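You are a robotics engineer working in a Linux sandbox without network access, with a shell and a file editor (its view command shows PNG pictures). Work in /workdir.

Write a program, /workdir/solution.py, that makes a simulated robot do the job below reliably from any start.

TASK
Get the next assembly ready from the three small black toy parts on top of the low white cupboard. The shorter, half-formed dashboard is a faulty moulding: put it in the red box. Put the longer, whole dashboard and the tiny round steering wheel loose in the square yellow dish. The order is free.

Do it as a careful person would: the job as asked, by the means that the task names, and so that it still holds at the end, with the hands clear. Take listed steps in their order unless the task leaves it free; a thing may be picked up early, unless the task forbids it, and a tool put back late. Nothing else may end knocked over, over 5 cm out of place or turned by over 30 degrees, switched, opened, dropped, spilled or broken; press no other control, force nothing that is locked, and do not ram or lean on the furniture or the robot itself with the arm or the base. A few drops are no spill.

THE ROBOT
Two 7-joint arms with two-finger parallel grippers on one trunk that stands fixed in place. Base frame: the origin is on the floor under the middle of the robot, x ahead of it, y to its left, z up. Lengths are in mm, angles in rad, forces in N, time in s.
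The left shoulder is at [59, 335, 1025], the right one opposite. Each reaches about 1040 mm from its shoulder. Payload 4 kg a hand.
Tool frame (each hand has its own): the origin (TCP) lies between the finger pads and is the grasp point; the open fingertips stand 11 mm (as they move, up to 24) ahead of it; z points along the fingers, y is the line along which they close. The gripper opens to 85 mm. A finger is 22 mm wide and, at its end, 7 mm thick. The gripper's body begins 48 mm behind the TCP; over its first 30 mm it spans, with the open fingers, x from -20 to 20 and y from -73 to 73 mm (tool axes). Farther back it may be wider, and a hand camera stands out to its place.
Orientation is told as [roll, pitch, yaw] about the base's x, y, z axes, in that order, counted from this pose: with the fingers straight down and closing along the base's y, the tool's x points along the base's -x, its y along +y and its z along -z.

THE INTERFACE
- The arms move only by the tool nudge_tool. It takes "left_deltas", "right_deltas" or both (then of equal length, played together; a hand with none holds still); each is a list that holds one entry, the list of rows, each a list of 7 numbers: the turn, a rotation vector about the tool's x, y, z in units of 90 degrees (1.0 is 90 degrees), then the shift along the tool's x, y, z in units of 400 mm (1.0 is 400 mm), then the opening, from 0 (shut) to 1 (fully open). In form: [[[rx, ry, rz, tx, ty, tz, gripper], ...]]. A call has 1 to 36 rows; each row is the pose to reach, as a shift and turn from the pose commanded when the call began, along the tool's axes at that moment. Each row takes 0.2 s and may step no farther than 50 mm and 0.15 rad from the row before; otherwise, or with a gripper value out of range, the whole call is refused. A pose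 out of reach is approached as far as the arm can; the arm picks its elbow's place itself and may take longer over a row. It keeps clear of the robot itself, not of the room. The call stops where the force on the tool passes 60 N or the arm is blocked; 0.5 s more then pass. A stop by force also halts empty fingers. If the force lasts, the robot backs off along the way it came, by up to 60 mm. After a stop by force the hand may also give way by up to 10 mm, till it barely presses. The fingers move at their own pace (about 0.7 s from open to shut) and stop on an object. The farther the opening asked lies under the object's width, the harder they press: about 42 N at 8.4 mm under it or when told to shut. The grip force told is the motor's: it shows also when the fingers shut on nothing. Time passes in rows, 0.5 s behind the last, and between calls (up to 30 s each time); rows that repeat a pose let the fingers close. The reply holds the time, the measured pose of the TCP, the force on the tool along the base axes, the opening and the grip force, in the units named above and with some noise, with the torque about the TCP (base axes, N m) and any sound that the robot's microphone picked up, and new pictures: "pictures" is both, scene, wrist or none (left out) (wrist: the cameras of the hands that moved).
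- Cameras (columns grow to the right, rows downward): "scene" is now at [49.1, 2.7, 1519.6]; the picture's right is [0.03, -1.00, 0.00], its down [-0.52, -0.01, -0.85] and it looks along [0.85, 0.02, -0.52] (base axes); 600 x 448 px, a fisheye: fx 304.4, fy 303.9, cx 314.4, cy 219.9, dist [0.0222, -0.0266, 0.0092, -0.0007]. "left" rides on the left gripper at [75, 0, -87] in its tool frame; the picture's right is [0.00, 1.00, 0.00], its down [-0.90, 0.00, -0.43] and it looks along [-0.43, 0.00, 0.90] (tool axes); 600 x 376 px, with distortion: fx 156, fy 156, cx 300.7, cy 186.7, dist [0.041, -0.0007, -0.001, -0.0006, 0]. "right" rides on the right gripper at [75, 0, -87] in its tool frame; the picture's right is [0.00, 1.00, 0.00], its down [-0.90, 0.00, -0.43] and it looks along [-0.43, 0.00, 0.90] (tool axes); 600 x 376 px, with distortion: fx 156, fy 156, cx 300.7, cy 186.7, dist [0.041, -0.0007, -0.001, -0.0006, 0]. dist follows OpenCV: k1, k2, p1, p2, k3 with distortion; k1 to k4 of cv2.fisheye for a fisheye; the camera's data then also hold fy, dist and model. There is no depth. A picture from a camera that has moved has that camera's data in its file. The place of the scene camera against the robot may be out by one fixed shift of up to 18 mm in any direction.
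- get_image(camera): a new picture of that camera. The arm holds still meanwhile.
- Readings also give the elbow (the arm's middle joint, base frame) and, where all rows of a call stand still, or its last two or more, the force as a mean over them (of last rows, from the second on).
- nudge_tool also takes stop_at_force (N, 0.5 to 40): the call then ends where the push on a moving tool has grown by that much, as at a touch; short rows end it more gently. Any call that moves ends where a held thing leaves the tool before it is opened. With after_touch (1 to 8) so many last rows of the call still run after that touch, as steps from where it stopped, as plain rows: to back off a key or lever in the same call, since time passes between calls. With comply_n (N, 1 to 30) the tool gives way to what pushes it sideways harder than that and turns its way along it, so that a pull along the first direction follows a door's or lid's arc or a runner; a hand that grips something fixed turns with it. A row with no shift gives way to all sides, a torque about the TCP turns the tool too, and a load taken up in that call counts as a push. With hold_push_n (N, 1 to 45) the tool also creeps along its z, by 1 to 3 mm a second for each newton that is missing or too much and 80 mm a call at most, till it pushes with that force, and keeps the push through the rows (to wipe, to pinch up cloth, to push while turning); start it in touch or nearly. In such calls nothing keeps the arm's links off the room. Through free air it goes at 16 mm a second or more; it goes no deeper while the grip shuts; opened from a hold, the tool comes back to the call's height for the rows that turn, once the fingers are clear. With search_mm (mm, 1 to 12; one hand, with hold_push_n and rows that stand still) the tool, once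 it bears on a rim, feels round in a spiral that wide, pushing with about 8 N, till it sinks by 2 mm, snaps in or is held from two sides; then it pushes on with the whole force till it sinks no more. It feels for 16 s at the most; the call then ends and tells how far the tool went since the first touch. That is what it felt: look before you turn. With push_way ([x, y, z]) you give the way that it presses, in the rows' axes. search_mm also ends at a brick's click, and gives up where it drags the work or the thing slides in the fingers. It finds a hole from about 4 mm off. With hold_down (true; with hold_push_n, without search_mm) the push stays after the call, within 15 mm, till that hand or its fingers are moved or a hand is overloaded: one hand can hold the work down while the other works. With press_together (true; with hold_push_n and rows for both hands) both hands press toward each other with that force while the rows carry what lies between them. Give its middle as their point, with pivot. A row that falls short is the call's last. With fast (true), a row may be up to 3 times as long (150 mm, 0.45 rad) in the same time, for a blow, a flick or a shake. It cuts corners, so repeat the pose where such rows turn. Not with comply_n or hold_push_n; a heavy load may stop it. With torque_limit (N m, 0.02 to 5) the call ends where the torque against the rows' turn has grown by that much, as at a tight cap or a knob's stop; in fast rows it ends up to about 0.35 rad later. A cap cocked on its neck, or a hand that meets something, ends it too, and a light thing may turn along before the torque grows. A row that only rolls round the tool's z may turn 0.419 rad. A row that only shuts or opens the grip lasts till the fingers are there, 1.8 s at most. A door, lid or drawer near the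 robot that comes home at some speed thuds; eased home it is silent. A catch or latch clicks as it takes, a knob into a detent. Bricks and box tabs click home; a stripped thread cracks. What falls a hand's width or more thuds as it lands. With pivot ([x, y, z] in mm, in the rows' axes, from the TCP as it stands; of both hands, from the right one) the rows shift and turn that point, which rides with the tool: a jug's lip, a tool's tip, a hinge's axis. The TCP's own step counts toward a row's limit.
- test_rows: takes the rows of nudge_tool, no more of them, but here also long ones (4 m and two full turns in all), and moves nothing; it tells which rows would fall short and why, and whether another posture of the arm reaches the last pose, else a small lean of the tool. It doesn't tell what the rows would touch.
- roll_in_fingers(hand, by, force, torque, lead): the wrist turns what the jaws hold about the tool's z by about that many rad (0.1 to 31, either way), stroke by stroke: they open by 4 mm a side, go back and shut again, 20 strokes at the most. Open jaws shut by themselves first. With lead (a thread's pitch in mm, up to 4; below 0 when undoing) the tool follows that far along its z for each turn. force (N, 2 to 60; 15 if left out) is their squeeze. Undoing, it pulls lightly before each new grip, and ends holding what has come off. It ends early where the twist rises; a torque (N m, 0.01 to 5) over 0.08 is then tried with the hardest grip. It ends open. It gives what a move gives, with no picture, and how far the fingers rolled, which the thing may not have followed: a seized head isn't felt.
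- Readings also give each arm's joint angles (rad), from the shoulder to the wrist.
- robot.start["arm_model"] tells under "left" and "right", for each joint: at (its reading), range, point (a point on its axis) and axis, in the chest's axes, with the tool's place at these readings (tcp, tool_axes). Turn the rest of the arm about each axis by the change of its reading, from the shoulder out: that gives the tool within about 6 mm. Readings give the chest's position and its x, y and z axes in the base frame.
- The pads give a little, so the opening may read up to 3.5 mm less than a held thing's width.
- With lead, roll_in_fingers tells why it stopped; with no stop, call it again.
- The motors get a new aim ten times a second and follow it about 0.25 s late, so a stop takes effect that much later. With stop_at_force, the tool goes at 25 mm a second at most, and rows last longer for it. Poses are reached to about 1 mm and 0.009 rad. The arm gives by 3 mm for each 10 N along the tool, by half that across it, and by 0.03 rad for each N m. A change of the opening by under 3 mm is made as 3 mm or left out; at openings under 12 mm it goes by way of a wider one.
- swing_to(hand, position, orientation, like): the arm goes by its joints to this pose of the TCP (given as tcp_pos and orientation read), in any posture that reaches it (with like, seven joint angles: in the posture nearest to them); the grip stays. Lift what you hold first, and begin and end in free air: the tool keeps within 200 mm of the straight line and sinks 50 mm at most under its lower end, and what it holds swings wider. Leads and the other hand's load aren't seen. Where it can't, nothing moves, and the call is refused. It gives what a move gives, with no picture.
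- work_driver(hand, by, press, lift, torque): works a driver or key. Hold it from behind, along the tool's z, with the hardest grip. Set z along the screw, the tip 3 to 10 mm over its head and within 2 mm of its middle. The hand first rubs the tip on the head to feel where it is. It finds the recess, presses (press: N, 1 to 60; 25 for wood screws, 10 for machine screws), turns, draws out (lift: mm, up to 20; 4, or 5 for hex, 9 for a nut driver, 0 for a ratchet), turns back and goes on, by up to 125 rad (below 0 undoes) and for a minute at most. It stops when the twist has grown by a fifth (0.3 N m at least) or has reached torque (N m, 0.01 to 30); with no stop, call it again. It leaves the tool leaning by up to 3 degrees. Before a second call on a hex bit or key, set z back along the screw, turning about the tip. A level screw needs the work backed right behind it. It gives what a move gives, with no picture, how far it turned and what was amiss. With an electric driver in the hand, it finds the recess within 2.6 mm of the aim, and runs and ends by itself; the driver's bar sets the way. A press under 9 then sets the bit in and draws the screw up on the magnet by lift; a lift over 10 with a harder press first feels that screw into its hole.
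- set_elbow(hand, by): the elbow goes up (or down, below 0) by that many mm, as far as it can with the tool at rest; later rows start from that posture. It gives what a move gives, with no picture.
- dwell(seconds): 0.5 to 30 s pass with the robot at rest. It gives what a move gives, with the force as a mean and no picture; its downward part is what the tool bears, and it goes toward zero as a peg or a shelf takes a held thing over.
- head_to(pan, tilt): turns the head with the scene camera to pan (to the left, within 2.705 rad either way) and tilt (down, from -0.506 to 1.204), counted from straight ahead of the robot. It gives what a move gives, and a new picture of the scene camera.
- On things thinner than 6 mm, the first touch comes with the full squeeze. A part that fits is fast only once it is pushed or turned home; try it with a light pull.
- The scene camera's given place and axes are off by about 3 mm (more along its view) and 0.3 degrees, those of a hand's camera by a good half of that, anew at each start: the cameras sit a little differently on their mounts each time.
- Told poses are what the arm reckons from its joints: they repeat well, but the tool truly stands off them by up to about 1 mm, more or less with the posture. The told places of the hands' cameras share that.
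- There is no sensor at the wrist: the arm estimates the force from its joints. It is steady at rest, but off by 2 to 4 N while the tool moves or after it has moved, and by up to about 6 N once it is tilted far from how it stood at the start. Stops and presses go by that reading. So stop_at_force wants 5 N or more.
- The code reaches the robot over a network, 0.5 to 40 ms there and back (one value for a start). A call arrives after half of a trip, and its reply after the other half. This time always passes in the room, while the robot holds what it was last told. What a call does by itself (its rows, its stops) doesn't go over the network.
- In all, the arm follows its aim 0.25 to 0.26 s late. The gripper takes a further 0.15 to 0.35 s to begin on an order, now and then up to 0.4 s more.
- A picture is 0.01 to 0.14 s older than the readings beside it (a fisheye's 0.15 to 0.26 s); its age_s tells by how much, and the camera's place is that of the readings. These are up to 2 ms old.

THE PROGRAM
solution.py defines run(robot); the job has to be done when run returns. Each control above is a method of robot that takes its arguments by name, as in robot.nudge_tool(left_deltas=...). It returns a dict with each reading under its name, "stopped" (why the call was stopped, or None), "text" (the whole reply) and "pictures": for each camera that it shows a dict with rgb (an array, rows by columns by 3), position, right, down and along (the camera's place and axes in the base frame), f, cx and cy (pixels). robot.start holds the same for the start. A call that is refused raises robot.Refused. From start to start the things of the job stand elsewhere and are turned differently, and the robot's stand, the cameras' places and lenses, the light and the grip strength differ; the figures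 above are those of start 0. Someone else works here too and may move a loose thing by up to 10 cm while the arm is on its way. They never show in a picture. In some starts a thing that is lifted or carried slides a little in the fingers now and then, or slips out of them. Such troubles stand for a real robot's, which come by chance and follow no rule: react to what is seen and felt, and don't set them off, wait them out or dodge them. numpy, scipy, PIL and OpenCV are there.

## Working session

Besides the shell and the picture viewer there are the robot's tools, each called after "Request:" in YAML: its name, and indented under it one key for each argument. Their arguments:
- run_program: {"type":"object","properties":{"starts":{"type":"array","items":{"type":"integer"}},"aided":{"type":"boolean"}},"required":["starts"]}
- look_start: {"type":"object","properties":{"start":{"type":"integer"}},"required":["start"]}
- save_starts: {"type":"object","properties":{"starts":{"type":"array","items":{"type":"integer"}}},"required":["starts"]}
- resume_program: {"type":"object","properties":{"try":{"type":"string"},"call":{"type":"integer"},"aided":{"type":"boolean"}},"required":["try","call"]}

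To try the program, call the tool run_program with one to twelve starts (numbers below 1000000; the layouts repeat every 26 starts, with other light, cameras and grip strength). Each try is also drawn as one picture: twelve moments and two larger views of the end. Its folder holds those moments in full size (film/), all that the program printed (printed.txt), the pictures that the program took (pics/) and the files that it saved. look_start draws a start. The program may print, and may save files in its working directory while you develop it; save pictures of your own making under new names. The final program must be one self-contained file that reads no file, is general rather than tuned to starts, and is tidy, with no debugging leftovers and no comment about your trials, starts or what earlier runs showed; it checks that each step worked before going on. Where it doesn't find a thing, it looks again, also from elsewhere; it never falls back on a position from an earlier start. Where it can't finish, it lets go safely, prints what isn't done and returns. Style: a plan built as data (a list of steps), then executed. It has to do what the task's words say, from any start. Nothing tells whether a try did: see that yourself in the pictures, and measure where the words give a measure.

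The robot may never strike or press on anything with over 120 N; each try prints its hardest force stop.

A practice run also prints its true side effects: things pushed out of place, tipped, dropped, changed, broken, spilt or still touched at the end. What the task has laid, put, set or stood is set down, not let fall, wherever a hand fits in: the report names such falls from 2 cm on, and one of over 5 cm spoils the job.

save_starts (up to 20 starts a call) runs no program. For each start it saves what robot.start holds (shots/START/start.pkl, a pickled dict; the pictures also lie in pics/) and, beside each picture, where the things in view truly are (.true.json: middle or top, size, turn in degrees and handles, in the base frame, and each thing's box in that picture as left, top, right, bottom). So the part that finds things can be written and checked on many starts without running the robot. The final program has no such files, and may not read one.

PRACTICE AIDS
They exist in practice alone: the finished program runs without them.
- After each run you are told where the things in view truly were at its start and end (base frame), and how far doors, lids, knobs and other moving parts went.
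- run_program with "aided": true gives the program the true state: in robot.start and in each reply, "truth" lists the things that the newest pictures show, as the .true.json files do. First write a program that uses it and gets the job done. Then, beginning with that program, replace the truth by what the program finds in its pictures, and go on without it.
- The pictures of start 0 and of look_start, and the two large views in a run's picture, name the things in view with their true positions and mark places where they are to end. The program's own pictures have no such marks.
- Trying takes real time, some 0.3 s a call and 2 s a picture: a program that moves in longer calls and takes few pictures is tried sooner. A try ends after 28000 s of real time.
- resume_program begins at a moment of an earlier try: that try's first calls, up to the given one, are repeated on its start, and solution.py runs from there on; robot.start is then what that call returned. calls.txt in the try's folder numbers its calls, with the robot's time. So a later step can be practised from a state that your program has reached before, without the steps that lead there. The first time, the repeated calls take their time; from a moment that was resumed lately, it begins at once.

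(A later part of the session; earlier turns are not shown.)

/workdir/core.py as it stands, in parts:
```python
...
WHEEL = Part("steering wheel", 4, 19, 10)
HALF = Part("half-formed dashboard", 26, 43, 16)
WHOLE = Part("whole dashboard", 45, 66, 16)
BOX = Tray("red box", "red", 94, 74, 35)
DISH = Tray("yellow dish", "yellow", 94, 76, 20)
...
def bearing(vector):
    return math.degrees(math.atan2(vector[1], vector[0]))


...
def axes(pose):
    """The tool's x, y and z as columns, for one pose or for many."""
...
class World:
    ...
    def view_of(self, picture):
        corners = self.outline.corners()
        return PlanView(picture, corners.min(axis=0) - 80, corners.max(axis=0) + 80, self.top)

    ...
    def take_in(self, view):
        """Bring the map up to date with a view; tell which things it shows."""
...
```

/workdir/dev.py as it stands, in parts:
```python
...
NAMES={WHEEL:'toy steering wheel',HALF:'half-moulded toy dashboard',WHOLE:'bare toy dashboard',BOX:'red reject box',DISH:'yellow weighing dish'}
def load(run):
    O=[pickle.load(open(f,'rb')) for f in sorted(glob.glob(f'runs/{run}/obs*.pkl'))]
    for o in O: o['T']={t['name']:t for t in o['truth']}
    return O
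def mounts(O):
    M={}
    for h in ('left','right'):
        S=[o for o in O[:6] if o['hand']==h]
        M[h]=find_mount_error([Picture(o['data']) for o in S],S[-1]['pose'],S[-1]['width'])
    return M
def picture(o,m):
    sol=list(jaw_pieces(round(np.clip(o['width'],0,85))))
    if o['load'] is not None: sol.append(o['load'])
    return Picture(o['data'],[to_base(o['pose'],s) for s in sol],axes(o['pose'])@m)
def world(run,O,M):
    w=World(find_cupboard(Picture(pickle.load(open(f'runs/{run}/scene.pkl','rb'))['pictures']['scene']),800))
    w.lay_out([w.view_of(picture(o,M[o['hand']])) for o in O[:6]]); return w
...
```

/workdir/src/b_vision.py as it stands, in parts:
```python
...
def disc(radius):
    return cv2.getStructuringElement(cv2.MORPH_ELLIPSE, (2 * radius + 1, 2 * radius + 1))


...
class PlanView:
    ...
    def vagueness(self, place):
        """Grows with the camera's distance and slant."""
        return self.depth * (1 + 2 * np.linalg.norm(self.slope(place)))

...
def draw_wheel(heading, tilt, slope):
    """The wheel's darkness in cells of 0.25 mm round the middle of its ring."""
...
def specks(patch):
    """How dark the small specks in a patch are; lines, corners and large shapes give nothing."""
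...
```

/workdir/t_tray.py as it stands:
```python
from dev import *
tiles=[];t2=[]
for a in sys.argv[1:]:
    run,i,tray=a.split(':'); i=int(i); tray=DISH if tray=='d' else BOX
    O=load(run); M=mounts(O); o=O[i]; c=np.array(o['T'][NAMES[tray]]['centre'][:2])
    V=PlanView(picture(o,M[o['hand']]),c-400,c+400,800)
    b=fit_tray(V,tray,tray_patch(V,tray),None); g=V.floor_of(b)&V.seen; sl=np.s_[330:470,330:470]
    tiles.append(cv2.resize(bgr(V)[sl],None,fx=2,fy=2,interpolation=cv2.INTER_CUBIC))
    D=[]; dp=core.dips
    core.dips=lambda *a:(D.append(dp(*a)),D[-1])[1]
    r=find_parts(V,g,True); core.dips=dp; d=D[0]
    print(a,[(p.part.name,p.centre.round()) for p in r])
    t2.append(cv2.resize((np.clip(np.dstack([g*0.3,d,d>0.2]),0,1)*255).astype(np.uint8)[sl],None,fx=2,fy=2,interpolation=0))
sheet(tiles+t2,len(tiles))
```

Request:
run_program:
  starts: [12,19,40,66,1,5,21,25]
  aided: true

```text
start 12: the program ran to its end; ended at 140 s after 80 calls; force stops 0; side effects: none; picture: runs/011_start12/film.png
truly, at the start (base frame, mm): half-moulded toy dashboard middle [832.0, 27.0, 807.0], turned 0.0 degrees; red reject box middle [897.0, -49.0, 817.0], turned -3.0 degrees; bare toy dashboard middle [737.0, -63.0, 806.0], turned -89.0 degrees; yellow weighing dish middle [810.0, 177.0, 810.0], turned -27.0 degrees
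truly, at the end (base frame, mm): half-moulded toy dashboard middle [907.0, -55.0, 809.0], turned 12.0 degrees; red reject box middle [897.0, -49.0, 817.0], turned -3.0 degrees; bare toy dashboard middle [727.0, 202.0, 808.0], turned -173.0 degrees; yellow weighing dish middle [730.0, 188.0, 810.0], turned -26.0 degrees
truly, parts that move: right supply cupboard door turns from 0 (shut) to 108 (open) degrees: 0 at the start, 0 to 0 on the way, 0 at the end; left supply cupboard door turns from 0 (shut) to 108 (open) degrees: 0 at the start, 0 to 0 on the way, 0 at the end
clock 140.3 pics 20 elbow [-326, 1165]

start 19: the program ran to its end; ended at 145 s after 81 calls; force stops 0; side effects: none; picture: runs/011_start19/film.png
truly, at the start (base frame, mm): half-moulded toy dashboard middle [832.0, -73.0, 807.0], turned 0.0 degrees; red reject box middle [959.0, -165.0, 817.0], turned -167.0 degrees; bare toy dashboard middle [737.0, -163.0, 806.0], turned -89.0 degrees; yellow weighing dish middle [763.0, 41.0, 810.0], turned 22.0 degrees
truly, at the end (base frame, mm): half-moulded toy dashboard middle [959.0, -178.0, 809.0], turned 12.0 degrees; red reject box middle [959.0, -165.0, 817.0], turned -167.0 degrees; bare toy dashboard middle [782.0, 136.0, 808.0], turned -122.0 degrees; yellow weighing dish middle [800.0, 131.0, 810.0], turned 21.0 degrees; toy steering wheel middle [814.0, 138.0, 807.0], turned 56.0 degrees; lot card middle [660.0, 460.0, 761.0], turned -94.0 degrees
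truly, parts that move: right supply cupboard door turns from 0 (shut) to 108 (open) degrees: 0 at the start, 0 to 0 on the way, 0 at the end; left supply cupboard door turns from 0 (shut) to 108 (open) degrees: 0 at the start, 0 to 0 on the way, 0 at the end
clock 144.7 pics 20 elbow [-478, 1119]

start 40: the program ran to its end; ended at 132 s after 77 calls; force stops 0; side effects: none; picture: runs/011_start40/film.png
truly, at the start (base frame, mm): half-moulded toy dashboard middle [732.0, -23.0, 807.0], turned 0.0 degrees; red reject box middle [861.0, -42.0, 817.0], turned 64.0 degrees; bare toy dashboard middle [637.0, -113.0, 806.0], turned -89.0 degrees; yellow weighing dish middle [640.0, 124.0, 810.0], turned 68.0 degrees
truly, at the end (base frame, mm): half-moulded toy dashboard middle [869.0, -40.0, 809.0], turned 8.0 degrees; red reject box middle [861.0, -42.0, 817.0], turned 64.0 degrees; bare toy dashboard middle [633.0, 120.0, 808.0], turned -142.0 degrees; yellow weighing dish middle [640.0, 124.0, 810.0], turned 68.0 degrees; toy steering wheel middle [642.0, 142.0, 807.0], turned -67.0 degrees; lot card middle [560.0, 510.0, 761.0], turned -94.0 degrees
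truly, parts that move: left supply cupboard door turns from 0 (shut) to 108 (open) degrees: 0 at the start, 0 to 0 on the way, 0 at the end; right supply cupboard door turns from 0 (shut) to 108 (open) degrees: 0 at the start, 0 to 0 on the way, 0 at the end
clock 131.7 pics 20 elbow [-389, 1184]

start 66: the program ran to its end; ended at 867 s after 582 calls; force stops 0; side effects: none; picture: runs/011_start66/film.png
truly, at the start (base frame, mm): half-moulded toy dashboard middle [732.0, -22.0, 807.0], turned 0.0 degrees; red reject box middle [861.0, -42.0, 817.0], turned 64.0 degrees; bare toy dashboard middle [637.0, -113.0, 806.0], turned -89.0 degrees; yellow weighing dish middle [640.0, 124.0, 810.0], turned 68.0 degrees; lot card middle [560.0, 510.0, 761.0], turned -94.0 degrees; tape dispenser middle [840.0, 170.0, 836.0], turned -80.0 degrees; parts bin middle [740.0, -350.0, 862.0], turned -93.0 degrees
truly, at the end (base frame, mm): red reject box middle [861.0, -42.0, 817.0], turned 64.0 degrees; bare toy dashboard middle [622.0, 128.0, 810.0], turned -106.0 degrees; yellow weighing dish middle [640.0, 124.0, 810.0], turned 68.0 degrees; toy steering wheel middle [642.0, 149.0, 805.0], turned -175.0 degrees; lot card middle [560.0, 510.0, 761.0], turned -94.0 degrees
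truly, parts that move: right supply cupboard door turns from 0 (shut) to 108 (open) degrees: 0 at the start, 0 to 0 on the way, 0 at the end; left supply cupboard door turns from 0 (shut) to 108 (open) degrees: 0 at the start, 0 to 0 on the way, 0 at the end; fume fan vanes turns from 0 (shut) to 180 (open) degrees: 0 at the start, 0 to 0 on the way, 0 at the end; fume fan speed dial turns from 0 (shut) to 120 (open) degrees: 0 at the start, 0 to 0 on the way, 0 at the end
steering wheel: the steering wheel is nowhere to be seen
steering wheel: no room to take the steering wheel to the yellow dish
steering wheel: no room to take the steering wheel to the yellow dish
steering wheel: the steering wheel is nowhere to be seen
steering wheel: the steering wheel is nowhere to be seen
steering wheel: the steering wheel is nowhere to be seen
steering wheel: the steering wheel is nowhere to be seen
steering wheel: the steering wheel is nowhere to be seen
steering wheel: the steering wheel is nowhere to be seen
steering wheel: the steering wheel is nowhere to be seen
steering wheel: the steering wheel is nowhere to be seen
steering wheel: the steering wheel is nowhere to be seen
steering wheel: the steering wheel is nowhere to be seen
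steering wheel: the steering wheel is nowhere to be seen
Not done: the steering wheel is not in the yellow dish.
clock 866.5 pics 227 elbow [-575, 1089]

start 1: the program ran to its end; ended at 144 s after 79 calls; force stops 0; side effects: none; picture: runs/011_start1/film.png
truly, at the start (base frame, mm): half-moulded toy dashboard middle [782.0, 27.0, 807.0], turned 0.0 degrees; red reject box middle [873.0, -97.0, 817.0], turned -46.0 degrees; bare toy dashboard middle [687.0, -63.0, 806.0], turned -89.0 degrees; yellow weighing dish middle [768.0, 214.0, 810.0], turned -146.0 degrees
truly, at the end (base frame, mm): half-moulded toy dashboard middle [882.0, -108.0, 809.0], turned 28.0 degrees; red reject box middle [873.0, -97.0, 817.0], turned -46.0 degrees; bare toy dashboard middle [776.0, 215.0, 808.0], turned -18.0 degrees; yellow weighing dish middle [768.0, 214.0, 810.0], turned -146.0 degrees; toy steering wheel middle [750.0, 206.0, 807.0], turned -63.0 degrees; lot card middle [610.0, 560.0, 761.0], turned -94.0 degrees
truly, parts that move: right supply cupboard door turns from 0 (shut) to 108 (open) degrees: 0 at the start, 0 to 0 on the way, 0 at the end; left supply cupboard door turns from 0 (shut) to 108 (open) degrees: 0 at the start, 0 to 0 on the way, 0 at the end
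clock 143.7 pics 20 elbow [-341, 1170]

start 5: the program ran to its end; ended at 136 s after 79 calls; force stops 0; side effects: none; picture: runs/011_start5/film.png
truly, at the start (base frame, mm): red reject box middle [863.0, -14.0, 817.0], turned -173.0 degrees; bare toy dashboard middle [637.0, -163.0, 806.0], turned -89.0 degrees; yellow weighing dish middle [622.0, -41.0, 810.0], turned -94.0 degrees; parts bin middle [740.0, -400.0, 862.0], turned -93.0 degrees
truly, at the end (base frame, mm): half-moulded toy dashboard middle [879.0, -14.0, 809.0], turned 35.0 degrees; red reject box middle [863.0, -14.0, 817.0], turned -173.0 degrees; bare toy dashboard middle [626.0, -45.0, 808.0], turned -91.0 degrees; yellow weighing dish middle [622.0, -41.0, 810.0], turned -94.0 degrees; lot card middle [560.0, 460.0, 761.0], turned -94.0 degrees
truly, parts that move: right supply cupboard door turns from 0 (shut) to 108 (open) degrees: 0 at the start, 0 to 0 on the way, 0 at the end; left supply cupboard door turns from 0 (shut) to 108 (open) degrees: 0 at the start, 0 to 0 on the way, 0 at the end
clock 135.5 pics 20 elbow [-487, 1166]

start 21: the program ran to its end; ended at 238 s after 145 calls; force stops 0; side effects: none; picture: runs/011_start21/film.png
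truly, at the start (base frame, mm): half-moulded toy dashboard middle [832.0, -73.0, 807.0], turned 0.0 degrees; red reject box middle [945.0, -58.0, 817.0], turned -179.0 degrees; bare toy dashboard middle [737.0, -163.0, 806.0], turned -89.0 degrees; yellow weighing dish middle [772.0, 61.0, 810.0], turned 11.0 degrees
truly, at the end (base frame, mm): half-moulded toy dashboard middle [967.0, -65.0, 809.0], turned 29.0 degrees; red reject box middle [945.0, -58.0, 817.0], turned -179.0 degrees; bare toy dashboard middle [775.0, 69.0, 808.0], turned -139.0 degrees; yellow weighing dish middle [772.0, 61.0, 810.0], turned 11.0 degrees; lot card middle [660.0, 460.0, 761.0], turned -94.0 degrees
truly, parts that move: right supply cupboard door turns from 0 (shut) to 108 (open) degrees: 0 at the start, 0 to 0 on the way, 0 at the end; left supply cupboard door turns from 0 (shut) to 108 (open) degrees: 0 at the start, 0 to 0 on the way, 0 at the end
steering wheel: the steering wheel is nowhere to be seen
clock 237.6 pics 49 elbow [-506, 1125]

start 25: the program ran to its end; ended at 132 s after 77 calls; force stops 0; side effects: none; picture: runs/011_start25/film.png
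truly, at the start (base frame, mm): red reject box middle [779.0, -245.0, 817.0], turned -42.0 degrees; bare toy dashboard middle [637.0, -163.0, 806.0], turned -89.0 degrees; yellow weighing dish middle [704.0, 190.0, 810.0], turned 174.0 degrees; parts bin middle [740.0, -400.0, 862.0], turned -93.0 degrees
truly, at the end (base frame, mm): half-moulded toy dashboard middle [776.0, -252.0, 809.0], turned -24.0 degrees; red reject box middle [779.0, -245.0, 817.0], turned -42.0 degrees; bare toy dashboard middle [695.0, 181.0, 812.0], turned -39.0 degrees; yellow weighing dish middle [704.0, 190.0, 810.0], turned 174.0 degrees; toy steering wheel middle [681.0, 174.0, 805.0], turned -116.0 degrees; lot card middle [560.0, 460.0, 761.0], turned -94.0 degrees
truly, parts that move: right supply cupboard door turns from 0 (shut) to 108 (open) degrees: 0 at the start, 0 to 0 on the way, 0 at the end; left supply cupboard door turns from 0 (shut) to 108 (open) degrees: 0 at the start, 0 to 0 on the way, 0 at the end
clock 132.3 pics 20 elbow [-438, 1151]
```

```bash
cd /workdir && for s in 66 21 25; do echo == $s; grep -v '^  mv' runs/011_start$s/log.txt | sed -n '7,16p' | sed 's/| red [^|]*//; s/| half [^|]*//' | cut -c1-200; done; python3 t_tray.py 011_start66:9:d 011_start21:9:d 011_start25:9:d 011_start25:13:d 011_start12:19:d
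```

```text
== 66
top 799.7220754756625 mount [[1.8, -2.0, 0.0], [1.4, 4.0, 2.6]]
see 6 | stee [753, -85] None e[2.1, -0.2] | yell [641, 123] 68 e[1.2, -0.5] 
grip steering wheel 2.0 ('right', 24, 11, [749, -86, 828, 15, 15, 4]) 0.7s
see 7 | stee [753, -85] None e[2.3, -0.2] | yell [641, 123] 68 e[1.2, -0.5] 
grip steering wheel 2.0 ('right', 24, 11, [749, -86, 828, 15, 15, 4]) 0.7s
see 8 | yell [642, 126] 68 e[1.5, 2.4]
set_down True
see 9 | yell [642, 126] 68 e[2.2, 1.8] 
see 10 | yell [642, 124] 68 e[1.7, 0.5] | whol [643, -107] 358.0 e[6.3, 6.4]
see 11 | yell [642, 126] 68 e[1.8, 2.3] 
== 21
top 800.5864381249419 mount [[1.2, 1.0, 2.0], [-0.8, -2.2, -0.4]]
see 6 | whol [744, -160] 358.0 e[7.3, 3.2] | stee [780, -60] None e[2.3, -0.5] | yell [773, 60] 11 e[1.2, -0.8]
grip steering wheel 2.2 ('right', 24, 11, [776, -62, 829, 15, 15, 4]) 0.6s
see 7 | stee [780, -61] None e[2.2, -0.6] | yell [773, 60] 11 e[1.0, -0.9]
grip steering wheel 2.2 ('right', 24, 11, [776, -62, 829, 15, 15, 4]) 0.6s
see 8 | whol [744, -160] 358.0 e[7.3, 3.2] | yell [773, 61] 11 e[1.4, -0.4]
set_down True
see 9 | whol [744, -160] 358.0 e[7.3, 3.2] | yell [774, 61] 11 e[2.2, -0.5]
see 10 | yell [773, 60] 11 e[1.4, -0.9]
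see 11 | whol [744, -160] 358.0 e[7.3, 3.2] | yell [774, 60] 11 e[2.1, -0.5]
== 25
top 799.6285290601955 mount [[1.6, -0.6, 3.0], [0.0, 0.4, -1.0]]
see 6 | yell [706, 191] -6 e[2.4, 0.9] | stee [738, -38] None e[2.1, -0.7] 
grip steering wheel 3.8 ('right', 24, 11, [737, -42, 828, 75, 6, 23]) 0.7s
see 7 | yell [706, 191] -6 e[2.4, 0.9] | stee [738, -37] None e[2.1, 0.2]
grip steering wheel 3.7 ('right', 24, 11, [737, -41, 828, 75, 6, 23]) 0.7s
see 8 | yell [706, 190] -6 e[2.5, 0.3]
set_down True
see 9 | yell [706, 190] 173 e[1.8, -0.2] | stee [697, 186] 135 e[4.5, -2.3] 
see 10 | whol [644, -161] 0.0 e[6.7, 1.6]
grip whole dashboard 4.6 ('right', 67, 50, [643, -162, 826, 0, 32, 0]) 2.1s
011_start66:9:d []
011_start21:9:d []
011_start25:9:d [('steering wheel', array([697., 185.]))]
011_start25:13:d [('whole dashboard', array([696., 186.]))]
011_start12:19:d [('whole dashboard', array([732., 200.])), ('steering wheel', array([748., 180.]))]
```

View /workdir/view/a.png

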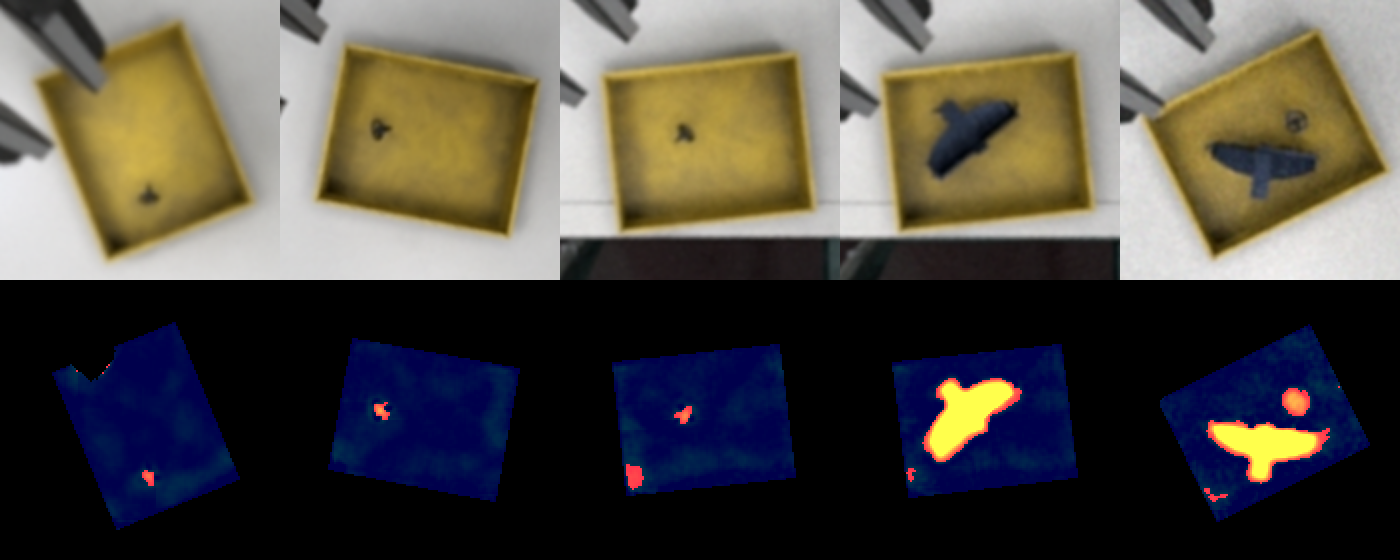

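```bash
cd /workdir && cat > t_stat.py <<'E'
from dev import *
from multiprocessing import Pool
def match(view,sp,centre):
    slope=view.slope(centre)
    patch=cv2.resize(cv2.getRectSubPix(sp,(33,33),tuple(centre-view.xy[0,0])),(66,66),interpolation=cv2.INTER_CUBIC)
    best=0
    for (h,t),b in itertools.product([(None,0)]+[(h,60) for h in range(0,360,15)],(3.5,6.0)):
        d=cv2.GaussianBlur(draw_wheel(h or 0,t,slope),(0,0),b)[::2,::2]
        best=max(best,cv2.minMaxLoc(cv2.matchTemplate(patch,d,cv2.TM_CCOEFF_NORMED))[1])
    return best
def one(r):
    run=r[5:]; O=load(run)[:40]; M=mounts(O); w=world(run,O,M); out=[]; cal={'left':[],'right':[]}
    for i,o in enumerate(O):
        v=w.view_of(picture(o,M[o['hand']])); G=[]; fp=core.find_parts
        core.find_parts=lambda v,g,t:(G.append((g&v.seen,t)),fp(v,g,t))[1]
        w.things.clear(); sh=w.take_in(v); core.find_parts=fp
        R=axes(o['pose'])
        for th in (WHEEL,BOX,DISH):
            tr=o['T'].get(NAMES[th])
            if th in sh and tr and tr['tilt']<5 and o['load'] is None:
                c=w.things[th].centre; e=c-tr['centre'][:2]
                if np.linalg.norm(e)<8 and v.vagueness(c)<700: cal[o['hand']].append((np.column_stack([np.eye(2),v.slope(c)])@R,e,th is WHEEL,v.vagueness(c)))
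        sp=specks(v.red); sm=cv2.GaussianBlur(sp,(0,0),3)
        tr=o['T'].get(NAMES[WHEEL])
        for g,t in G:
            for y,x in np.argwhere((sm==cv2.dilate(sm,disc(8)))&(sm>0.07)&g):
                c=v.xy[y,x]; m=np.linalg.norm(v.xy-c,axis=-1)<8
                true=tr is not None and np.linalg.norm(c-tr['centre'][:2])<7
                big=any(np.linalg.norm(c-o['T'][NAMES[p]]['centre'][:2])<38 for p in (HALF,WHOLE) if NAMES[p] in o['T'])
                out.append((run,i,true,t,big,float(sm[y,x]),match(v,sp,c),g[m].mean(),v.seen[m].mean(),v.vagueness(c),*c))
    return run,out,cal,M
if __name__=='__main__':
    runs=sorted(sum([glob.glob('runs/'+a) for a in sys.argv[1:]],[]))
    with Pool(4) as p: res=p.map(one,runs)
    pickle.dump(res,open('stat.pkl','wb'))
E
nproc; time python3 t_stat.py '010*' '011*'; python3 - <<'E'
import pickle,numpy as np
res=pickle.load(open('/workdir/stat.pkl','rb'))
A=[x for r in res for x in r[1]]
for tray in (False,True):
    T=np.array([x[5:10] for x in A if x[2] and x[3]==tray and x[9]<700]); print('true tray' if tray else 'true top',len(T)); print(np.percentile(T,[0,5,50,100],axis=0).round(2))
    F=[x for x in A if not x[2] and x[3]==tray and x[6]>0.68 and x[8]>0.99 and x[9]<700]
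    print('false',len(F))
    for x in sorted(F,key=lambda x:-x[5]*x[6])[:14]: print('  ',x[0],x[1],'nearbig' if x[4] else '',np.round(x[5:],2).tolist())
D=[]
for run,_,cal,M in res:
    for h in cal:
        J=np.vstack([c[0]*300/c[3] for c in cal[h]]); e=np.concatenate([c[1]*300/c[3] for c in cal[h]])
        d=np.linalg.lstsq(J,e,rcond=None)[0]; D.append(d)
        print(run,h[0],len(cal[h]),M[h].round(1),'excess',d.round(1),end=' ;  ')
    print()
print(np.mean(D,0).round(2),np.std(D,0).round(2))
E
```

```text
2
true top 96
[[2.7000e-01 9.1000e-01 1.0000e+00 1.0000e+00 1.8728e+02]
 [3.3000e-01 9.2000e-01 1.0000e+00 1.0000e+00 1.9994e+02]
 [4.1000e-01 9.6000e-01 1.0000e+00 1.0000e+00 3.8996e+02]
 [5.2000e-01 9.9000e-01 1.0000e+00 1.0000e+00 6.8296e+02]]
false 126
   011_start5 6 nearbig [0.53, 0.86, 1.0, 1.0, 555.99, 644.85, -180.19]
   011_start21 12 nearbig [0.52, 0.8, 1.0, 1.0, 651.36, 746.0, -181.0]
   011_start25 11 nearbig [0.55, 0.74, 1.0, 1.0, 469.43, 728.71, -64.41]
   011_start12 11 nearbig [0.59, 0.68, 1.0, 1.0, 439.28, 831.76, 36.82]
   011_start5 9 nearbig [0.48, 0.83, 1.0, 1.0, 512.84, 645.85, -183.19]
   011_start21 14 nearbig [0.48, 0.76, 1.0, 1.0, 699.93, 746.0, -181.0]
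   010_start0 9 nearbig [0.43, 0.84, 1.0, 1.0, 498.45, 646.79, -81.92]
   011_start5 2  [0.35, 0.97, 1.0, 1.0, 605.56, 558.85, -23.19]
   010_start0 6 nearbig [0.37, 0.85, 1.0, 1.0, 385.57, 647.79, -37.92]
   011_start5 3  [0.33, 0.95, 1.0, 1.0, 545.59, 557.85, -20.19]
   010_start0 9 nearbig [0.36, 0.77, 1.0, 1.0, 444.57, 646.79, -52.92]
   011_start40 5 nearbig [0.39, 0.69, 1.0, 1.0, 668.46, 725.63, -14.11]
   010_start0 9 nearbig [0.37, 0.72, 1.0, 1.0, 476.07, 732.79, 35.08]
   011_start40 7 nearbig [0.36, 0.74, 1.0, 1.0, 327.22, 721.63, -13.11]
true tray 45
[[7.0000e-02 5.1000e-01 1.0000e+00 1.0000e+00 2.0422e+02]
 [1.6000e-01 6.0000e-01 1.0000e+00 1.0000e+00 2.0573e+02]
 [3.1000e-01 9.4000e-01 1.0000e+00 1.0000e+00 2.4635e+02]
 [4.4000e-01 9.8000e-01 1.0000e+00 1.0000e+00 4.7256e+02]]
false 381
   011_start21 17  [0.49, 0.95, 0.44, 1.0, 307.67, 729.0, 85.0]
   011_start21 28 nearbig [0.52, 0.89, 1.0, 1.0, 441.31, 800.0, 79.0]
   011_start40 13  [0.45, 0.96, 0.35, 1.0, 313.6, 626.63, 173.89]
   011_start1 16  [0.46, 0.94, 0.48, 1.0, 241.22, 924.0, -104.0]
   011_start5 19  [0.44, 0.97, 0.42, 1.0, 304.41, 593.85, 2.81]
   011_start5 13  [0.43, 0.96, 0.43, 1.0, 313.75, 593.85, 2.81]
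   011_start21 10  [0.41, 0.97, 0.44, 1.0, 291.28, 729.0, 85.0]
   011_start40 19  [0.4, 0.97, 0.4, 1.0, 303.17, 626.63, 173.89]
   011_start12 18  [0.46, 0.83, 0.62, 1.0, 281.88, 861.76, -17.18]
   011_start40 9  [0.39, 0.95, 0.4, 1.0, 270.16, 625.63, 173.89]
   010_start12 9  [0.39, 0.95, 0.41, 1.0, 309.74, 788.84, 223.8]
   011_start25 8  [0.4, 0.93, 0.43, 1.0, 278.99, 669.71, 226.59]
   011_start21 9  [0.38, 0.97, 0.45, 1.0, 280.88, 729.0, 85.0]
   011_start21 18  [0.38, 0.96, 0.49, 1.0, 293.94, 728.0, 84.0]
010_start0 l 4 [ 1.  -0.8  4.2] excess [1.8 0.1 1.8] ;  010_start0 r 22 [ 1.6 -0.4 -0.8] excess [ 2.   0.  -0.7] ;  
010_start12 l 41 [ 1.2 -0.2  1.6] excess [1.2 0.  1.6] ;  010_start12 r 15 [ 3.6 -2.4 -2.4] excess [2.2 0.7 0.3] ;  
010_start19 l 5 [ 0.8 -0.8  3.2] excess [1.2 0.7 2.2] ;  010_start19 r 58 [0.2 1.2 0.2] excess [1.9 0.9 1. ] ;  
011_start1 l 16 [1.  1.  4.8] excess [ 1.8 -0.7  1.2] ;  011_start1 r 11 [0.4 1.6 1.2] excess [0.3 0.1 1.2] ;  
011_start12 l 17 [ 1.2 -0.2  1.6] excess [ 1.2 -0.1  1.1] ;  011_start12 r 10 [ 3.6 -2.4 -2.2] excess [2.2 0.3 0.1] ;  
011_start19 l 10 [ 1.  -0.6  3.2] excess [1.7 0.5 0.2] ;  011_start19 r 17 [0.2 1.2 0.4] excess [1.6 1.2 1.4] ;  
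011_start21 l 21 [1.2 1.  2. ] excess [ 1.6 -0.1  1.1] ;  011_start21 r 35 [-0.8 -2.2 -0.4] excess [1.5 1.3 0.7] ;  
011_start25 l 6 [ 1.6 -0.6  3. ] excess [ 1.5 -0.8  0.5] ;  011_start25 r 17 [ 0.   0.4 -1. ] excess [1.  1.  1.8] ;  
011_start40 l 6 [0.4 0.8 3.6] excess [1.5 0.6 0. ] ;  011_start40 r 25 [-0.8  0.   2.8] excess [1.1 0.6 0.4] ;  
011_start5 l 10 [ 0.4 -0.2  0.6] excess [1.8 0.2 1. ] ;  011_start5 r 17 [-0.6 -0.8  4. ] excess [ 1.1 -0.3  0.3] ;  
011_start66 l 21 [ 1.8 -2.   0. ] excess [1.1 0.2 1.5] ;  011_start66 r 26 [1.4 4.  2.6] excess [2.3 0.4 0.6] ;  
[1.53 0.31 0.87] [0.47 0.53 0.68]
real	1m11.360s
user	2m8.228s
sys	0m4.897s
```

```bash
cd /workdir && sed -n '/^grip whole/,/^see 13/p' runs/011_start25/log.txt | cut -c1-150; grep -n 'el \[[0-9]*, -5[4-9]' runs/011_start66/log.txt | head -4 | cut -c1-150;  grep 'el \[[0-9]*, -\(4[7-9]\|5\)' runs/011_start{21,5,19}/log.txt | cut -c1-170 | head -8
```

```text
grip whole dashboard 4.6 ('right', 67, 50, [643, -162, 826, 0, 32, 0]) 2.1s
  mv r [598, -162, 865, 0, 32, 0] err [0.3, 0.7, -0.1] 0.3 w 67.6 F [1, 2, 1] q6 0.265 el [269, -248, 1380] 
see 11 | half [734, -69] 94.0 e[2.3, 3.5] | red  [781, -244] 138 e[2.2, 0.8] | whol [643, -161] 0.0 e[5.8, 1.7]
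grip whole dashboard 5.0 ('right', 68, 51, [643, -162, 826, 0, 32, 0]) 2.3s
  mv r [643, -162, 865, 0, 32, 0] err [-0.2, -0.6, -0.3] 0.5 w 67.6 F [0, 2, 0] q6 0.323 el [300, -267, 1364] 
  mv r [643, -162, 826, 0, 32, 0] err [-0.7, 0.3, 0.2] 0.2 w 67.6 F [1, 2, 1] q6 0.199 el [312, -228, 1346] 
  mv r [643, -162, 826, 0, 32, 0] err [0.2, 0.1, 0.3] 0.0 w 51.7 F [1, 2, 1] q6 0.201 el [312, -228, 1346] 
  mv r [643, -162, 871, 0, 32, 0] err [0.4, -0.5, -0.4] 0.0 w 51.7 F [0, 2, 1] q6 0.346 el [298, -268, 1366] 
  mv r [703, 189, 875, 46, 15, 30] err [-0.7, 0.8, 0.2] 0.3 w 51.7 F [0, 2, 0] q6 0.853 el [436, -211, 1173] 
see 12 | yell [707, 190] 174 e[2.9, 0.5]
  mv r [703, 189, 875, 46, 15, 30] err [0.1, -0.2, -0.6] 0.6 w 51.7 F [0, 2, 1] q6 0.873 el [437, -212, 1170] 
  mv r [703, 189, 833, 46, 15, 30] err [1.0, -0.4, 3.6] 0.6 w 51.1 F [0, 2, 4] q6 0.805 el [442, -209, 1154] 
  mv r [704, 189, 837, 46, 15, 30] err [-1.0, 0.2, -3.0] 0.0 w 60.0 F [0, 3, 0] q6 0.796 el [442, -209, 1154] 
  mv r [703, 189, 872, 46, 15, 30] err [0.0, 0.0, -0.2] 0.2 w 60.0 F [2, 2, 1] q6 0.873 el [437, -211, 1169] 
set_down True
  mv r [659, 155, 897, 39, 16, 13] err [0.4, -0.0, 0.4] 0.3 w 19.9 F [0, 2, 0] q6 1.124 el [398, -169, 1218] 
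see 13 | yell [706, 190] 174 e[1.7, -0.1] | red  [781, -244] 138 e[2.2, 0.8] | whol [696, 187] 46.0 e[1.3, 5.5] | half [734, -69] 94.0 e[2.3, 3.5]
38:  mv r [644, 142, 832, 68, 6, 15] err [0.3, -0.7, 0.0] 0.3 w 10.7 F [-1, 0, 1] q6 1.173 el [331, -58, 1198] 
39:  mv r [645, 142, 832, 68, 6, 14] err [0.0, 0.0, 0.0] 0.0 w 19.5 F [-1, 0, 1] q6 1.173 el [331, -58, 1198] 
81:  mv r [621, 102, 897, 65, 9, 18] err [-0.1, -0.2, 1.4] 0.4 w 19.5 F [-2, 2, 0] q6 1.143 el [275, -58, 1263] 
428:  mv r [562, -338, 901, 53, 9, 12] err [-0.3, 0.1, -0.4] 0.4 w 19.9 F [-2, 0, 0] q6 0.951 el [266, -559, 1312] 
runs/011_start21/log.txt:  mv r [647, -471, 902, -14, 15, -4] err [-0.2, -0.4, 0.3] 0.6 w 19.9 F [0, 0, 0] q6 0.899 el [288, -506, 1332] 
runs/011_start21/log.txt:  mv r [647, -472, 902, -14, 15, -4] err [0.0, 0.1, 0.1] 0.1 w 19.9 F [0, 0, 0] q6 0.899 el [288, -505, 1332] 
runs/011_start5/log.txt:  mv r [633, -43, 871, -5, 8, -1] err [0.2, 0.8, 0.1] 0.6 w 52.0 F [1, 0, 2] q6 1.208 el [286, -57, 1252] 
runs/011_start5/log.txt:  mv r [636, -42, 871, -3, 8, 0] err [-0.4, -0.6, -0.9] 0.6 w 52.0 F [1, 0, 1] q6 1.215 el [288, -57, 1250] 
runs/011_start5/log.txt:  mv r [636, -42, 829, -3, 8, 0] err [-0.3, 0.1, 0.5] 0.4 w 52.0 F [1, 0, 1] q6 1.136 el [295, -49, 1233] 
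runs/011_start5/log.txt:  mv r [636, -42, 830, -4, 8, 0] err [0.1, -0.1, 0.0] 0.0 w 61.6 F [1, 0, 1] q6 1.136 el [295, -49, 1233] 
runs/011_start5/log.txt:  mv r [636, -42, 865, -4, 8, 0] err [0.3, 0.3, 0.5] 0.2 w 61.6 F [0, 2, 0] q6 1.204 el [291, -58, 1249] 
runs/011_start5/log.txt:  mv r [731, -72, 870, 0, 32, 0] err [-0.4, 0.2, -0.2] 0.7 w 41.2 F [1, 1, 0] q6 0.637 el [277, -50, 1253] 
```

```bash
cd /workdir && cat > t_elb.py <<'E'
import re,glob,sys,numpy as np,cv2
from core import *
rows=[]
for f in sum([glob.glob(f'runs/{a}/log.txt') for a in sys.argv[1:]],[]):
    for l in open(f):
        m=re.match(r'  mv (.) (\[.*?\]) err .* q6 (\S+) el (\[.*?\])',l)
        if not m: continue
        side=1 if m[1]=='l' else -1; p=np.array(eval(m[2]),float); el=np.array(eval(m[4]),float)
        S=np.array([60,330*side,1025.]); W=p[:3]-309.5*axes(p)[:,2]; a=W-S; d=np.linalg.norm(a); a/=d
        up=np.array([0,0,1.])-a*a[2]; up/=np.linalg.norm(up); out=np.cross(up,a)*side
        e=el-S; sw=np.degrees(np.arctan2(e@out,e@up))
        rows.append((side,sw,-(p[3]-bearing(a))*side,d,-bearing(a)*side,float(m[3]),el[1]*side,el[2],np.linalg.norm(p[4:])))
R=np.array(rows)
for side in (-1,1):
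    r=R[R[:,0]==side]; print(side,len(r),'swivel',np.percentile(r[:,1],[0,10,50,90,100]).round(),'out y',np.percentile(r[:,6],[50,90,99,100]),'z',r[:,7].min(),'q6',r[:,5].min(),r[:,5].max())
    for k in np.argsort(-r[:,6])[:40:4]: print('    sw %.0f twist %.0f d %.0f inward %.0f q6 %.2f y %.0f z %.0f lean %.0f'%tuple(r[k,1:]))
E
python3 t_elb.py '010*' '011*'; grep '^  mv r' runs/011_start66/log.txt | awk '{print}' | grep -B7 -A4 'el \[266, -559' | sed 's/err.*q6/q6/' | head -14
```

```text
-1 639 swivel [-67. -46.  21.  43.  77.] out y [233. 388. 486. 575.] z 1089.0 q6 0.199 1.548
    sw 44 twist 47 d 439 inward -14 q6 0.74 y 575 z 1332 lean 20
    sw 30 twist -1 d 550 inward -13 q6 0.90 y 506 z 1332 lean 16
    sw 40 twist 35 d 445 inward 7 q6 0.70 y 486 z 1341 lean 20
    sw 70 twist 88 d 677 inward -0 q6 1.25 y 465 z 1113 lean 32
    sw 55 twist 38 d 594 inward 7 q6 0.46 y 463 z 1180 lean 45
    sw 71 twist 88 d 682 inward -0 q6 1.33 y 458 z 1132 lean 32
    sw 57 twist 90 d 691 inward -0 q6 1.40 y 433 z 1164 lean 24
    sw 64 twist 85 d 688 inward 3 q6 1.36 y 425 z 1155 lean 24
    sw 58 twist 87 d 687 inward 3 q6 1.29 y 421 z 1144 lean 24
    sw 58 twist 87 d 692 inward 3 q6 1.38 y 413 z 1163 lean 24
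1 350 swivel [-60.  -4.  32.  45.  65.] out y [297.5  408.   457.53 507.  ] z 1126.0 q6 0.415 1.564
    sw 36 twist 38 d 406 inward -1 q6 0.50 y 507 z 1356 lean 25
    sw 41 twist 55 d 548 inward 7 q6 1.15 y 456 z 1316 lean 4
    sw 43 twist 32 d 521 inward 13 q6 0.94 y 439 z 1311 lean 16
    sw 20 twist 13 d 434 inward -13 q6 1.32 y 422 z 1434 lean 0
    sw 36 twist 1 d 635 inward 4 q6 1.09 y 412 z 1270 lean 15
    sw 37 twist 0 d 637 inward 5 q6 1.09 y 411 z 1269 lean 15
    sw 36 twist 0 d 636 inward 5 q6 1.09 y 410 z 1272 lean 15
    sw 36 twist 0 d 637 inward 5 q6 1.09 y 409 z 1271 lean 15
    sw 36 twist 0 d 636 inward 5 q6 1.09 y 408 z 1272 lean 15
    sw 36 twist -0 d 638 inward 5 q6 1.10 y 408 z 1269 lean 15
  mv r [688, -89, 892, 48, 17, 19] q6 0.986 el [315, -136, 1298] 
  mv r [722, 25, 892, 82, 4, 25] q6 1.388 el [395, -146, 1202] 
  mv r [822, -205, 897, 36, 16, 12] q6 1.302 el [427, -223, 1201] 
  mv r [674, -185, 911, 13, 5, 1] q6 1.351 el [341, -129, 1266] 
  mv r [432, -287, 980, 7, 3, 1] q6 1.171 el [150, -171, 1404] 
  mv r [330, -390, 1050, 0, 0, 0] q6 1.314 el [55, -261, 1440] 
  mv r [330, -390, 1050, 0, 0, 0] q6 1.314 el [56, -260, 1440] 
  mv r [562, -338, 901, 53, 9, 12] q6 0.951 el [266, -559, 1312] 
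  mv r [534, -420, 911, -11, 5, -1] q6 0.979 el [240, -486, 1372] 
  mv r [533, -420, 912, -11, 5, -1] q6 0.979 el [240, -486, 1372] 
  mv r [597, -148, 892, 19, 16, 14] q6 0.654 el [325, -417, 1340] 
  mv r [800, -56, 872, 48, 27, 30] q6 0.611 el [441, -410, 1186] 
```

```bash
cd /workdir && cat >> t_elb.py <<'E'
r=R[R[:,3]>400]
X=np.column_stack([np.ones(len(r)),r[:,2],r[:,4],(r[:,3]-600)/100,r[:,8]])
for cols in ([0,1],[0,1,2],[0,1,2,3,4]):
    c=np.linalg.lstsq(X[:,cols],r[:,1],rcond=None)[0]; e=r[:,1]-X[:,cols]@c; print(c.round(2),np.percentile(e,[1,10,50,90,99]).round())
im=np.full((500,700,3),255,np.uint8)
for q in r: cv2.circle(im,(int(350+q[2]*3),int(250-q[1]*3)),2,(0,0,255) if q[3]<520 else (255,0,0),-1)
cv2.line(im,(350,0),(350,500),0);cv2.line(im,(0,250),(700,250),0)
cv2.imwrite('view/a.png',im)
E
python3 t_elb.py '010*' '011*' | tail -3
```

```text
[13.19  0.18] [-68. -56.  14.  29.  39.]
[4.99 0.28 0.44] [-72. -57.  12.  28.  39.]
[10.4   0.24 -0.08 11.85  0.13] [-77. -56.  11.  26.  36.]
```

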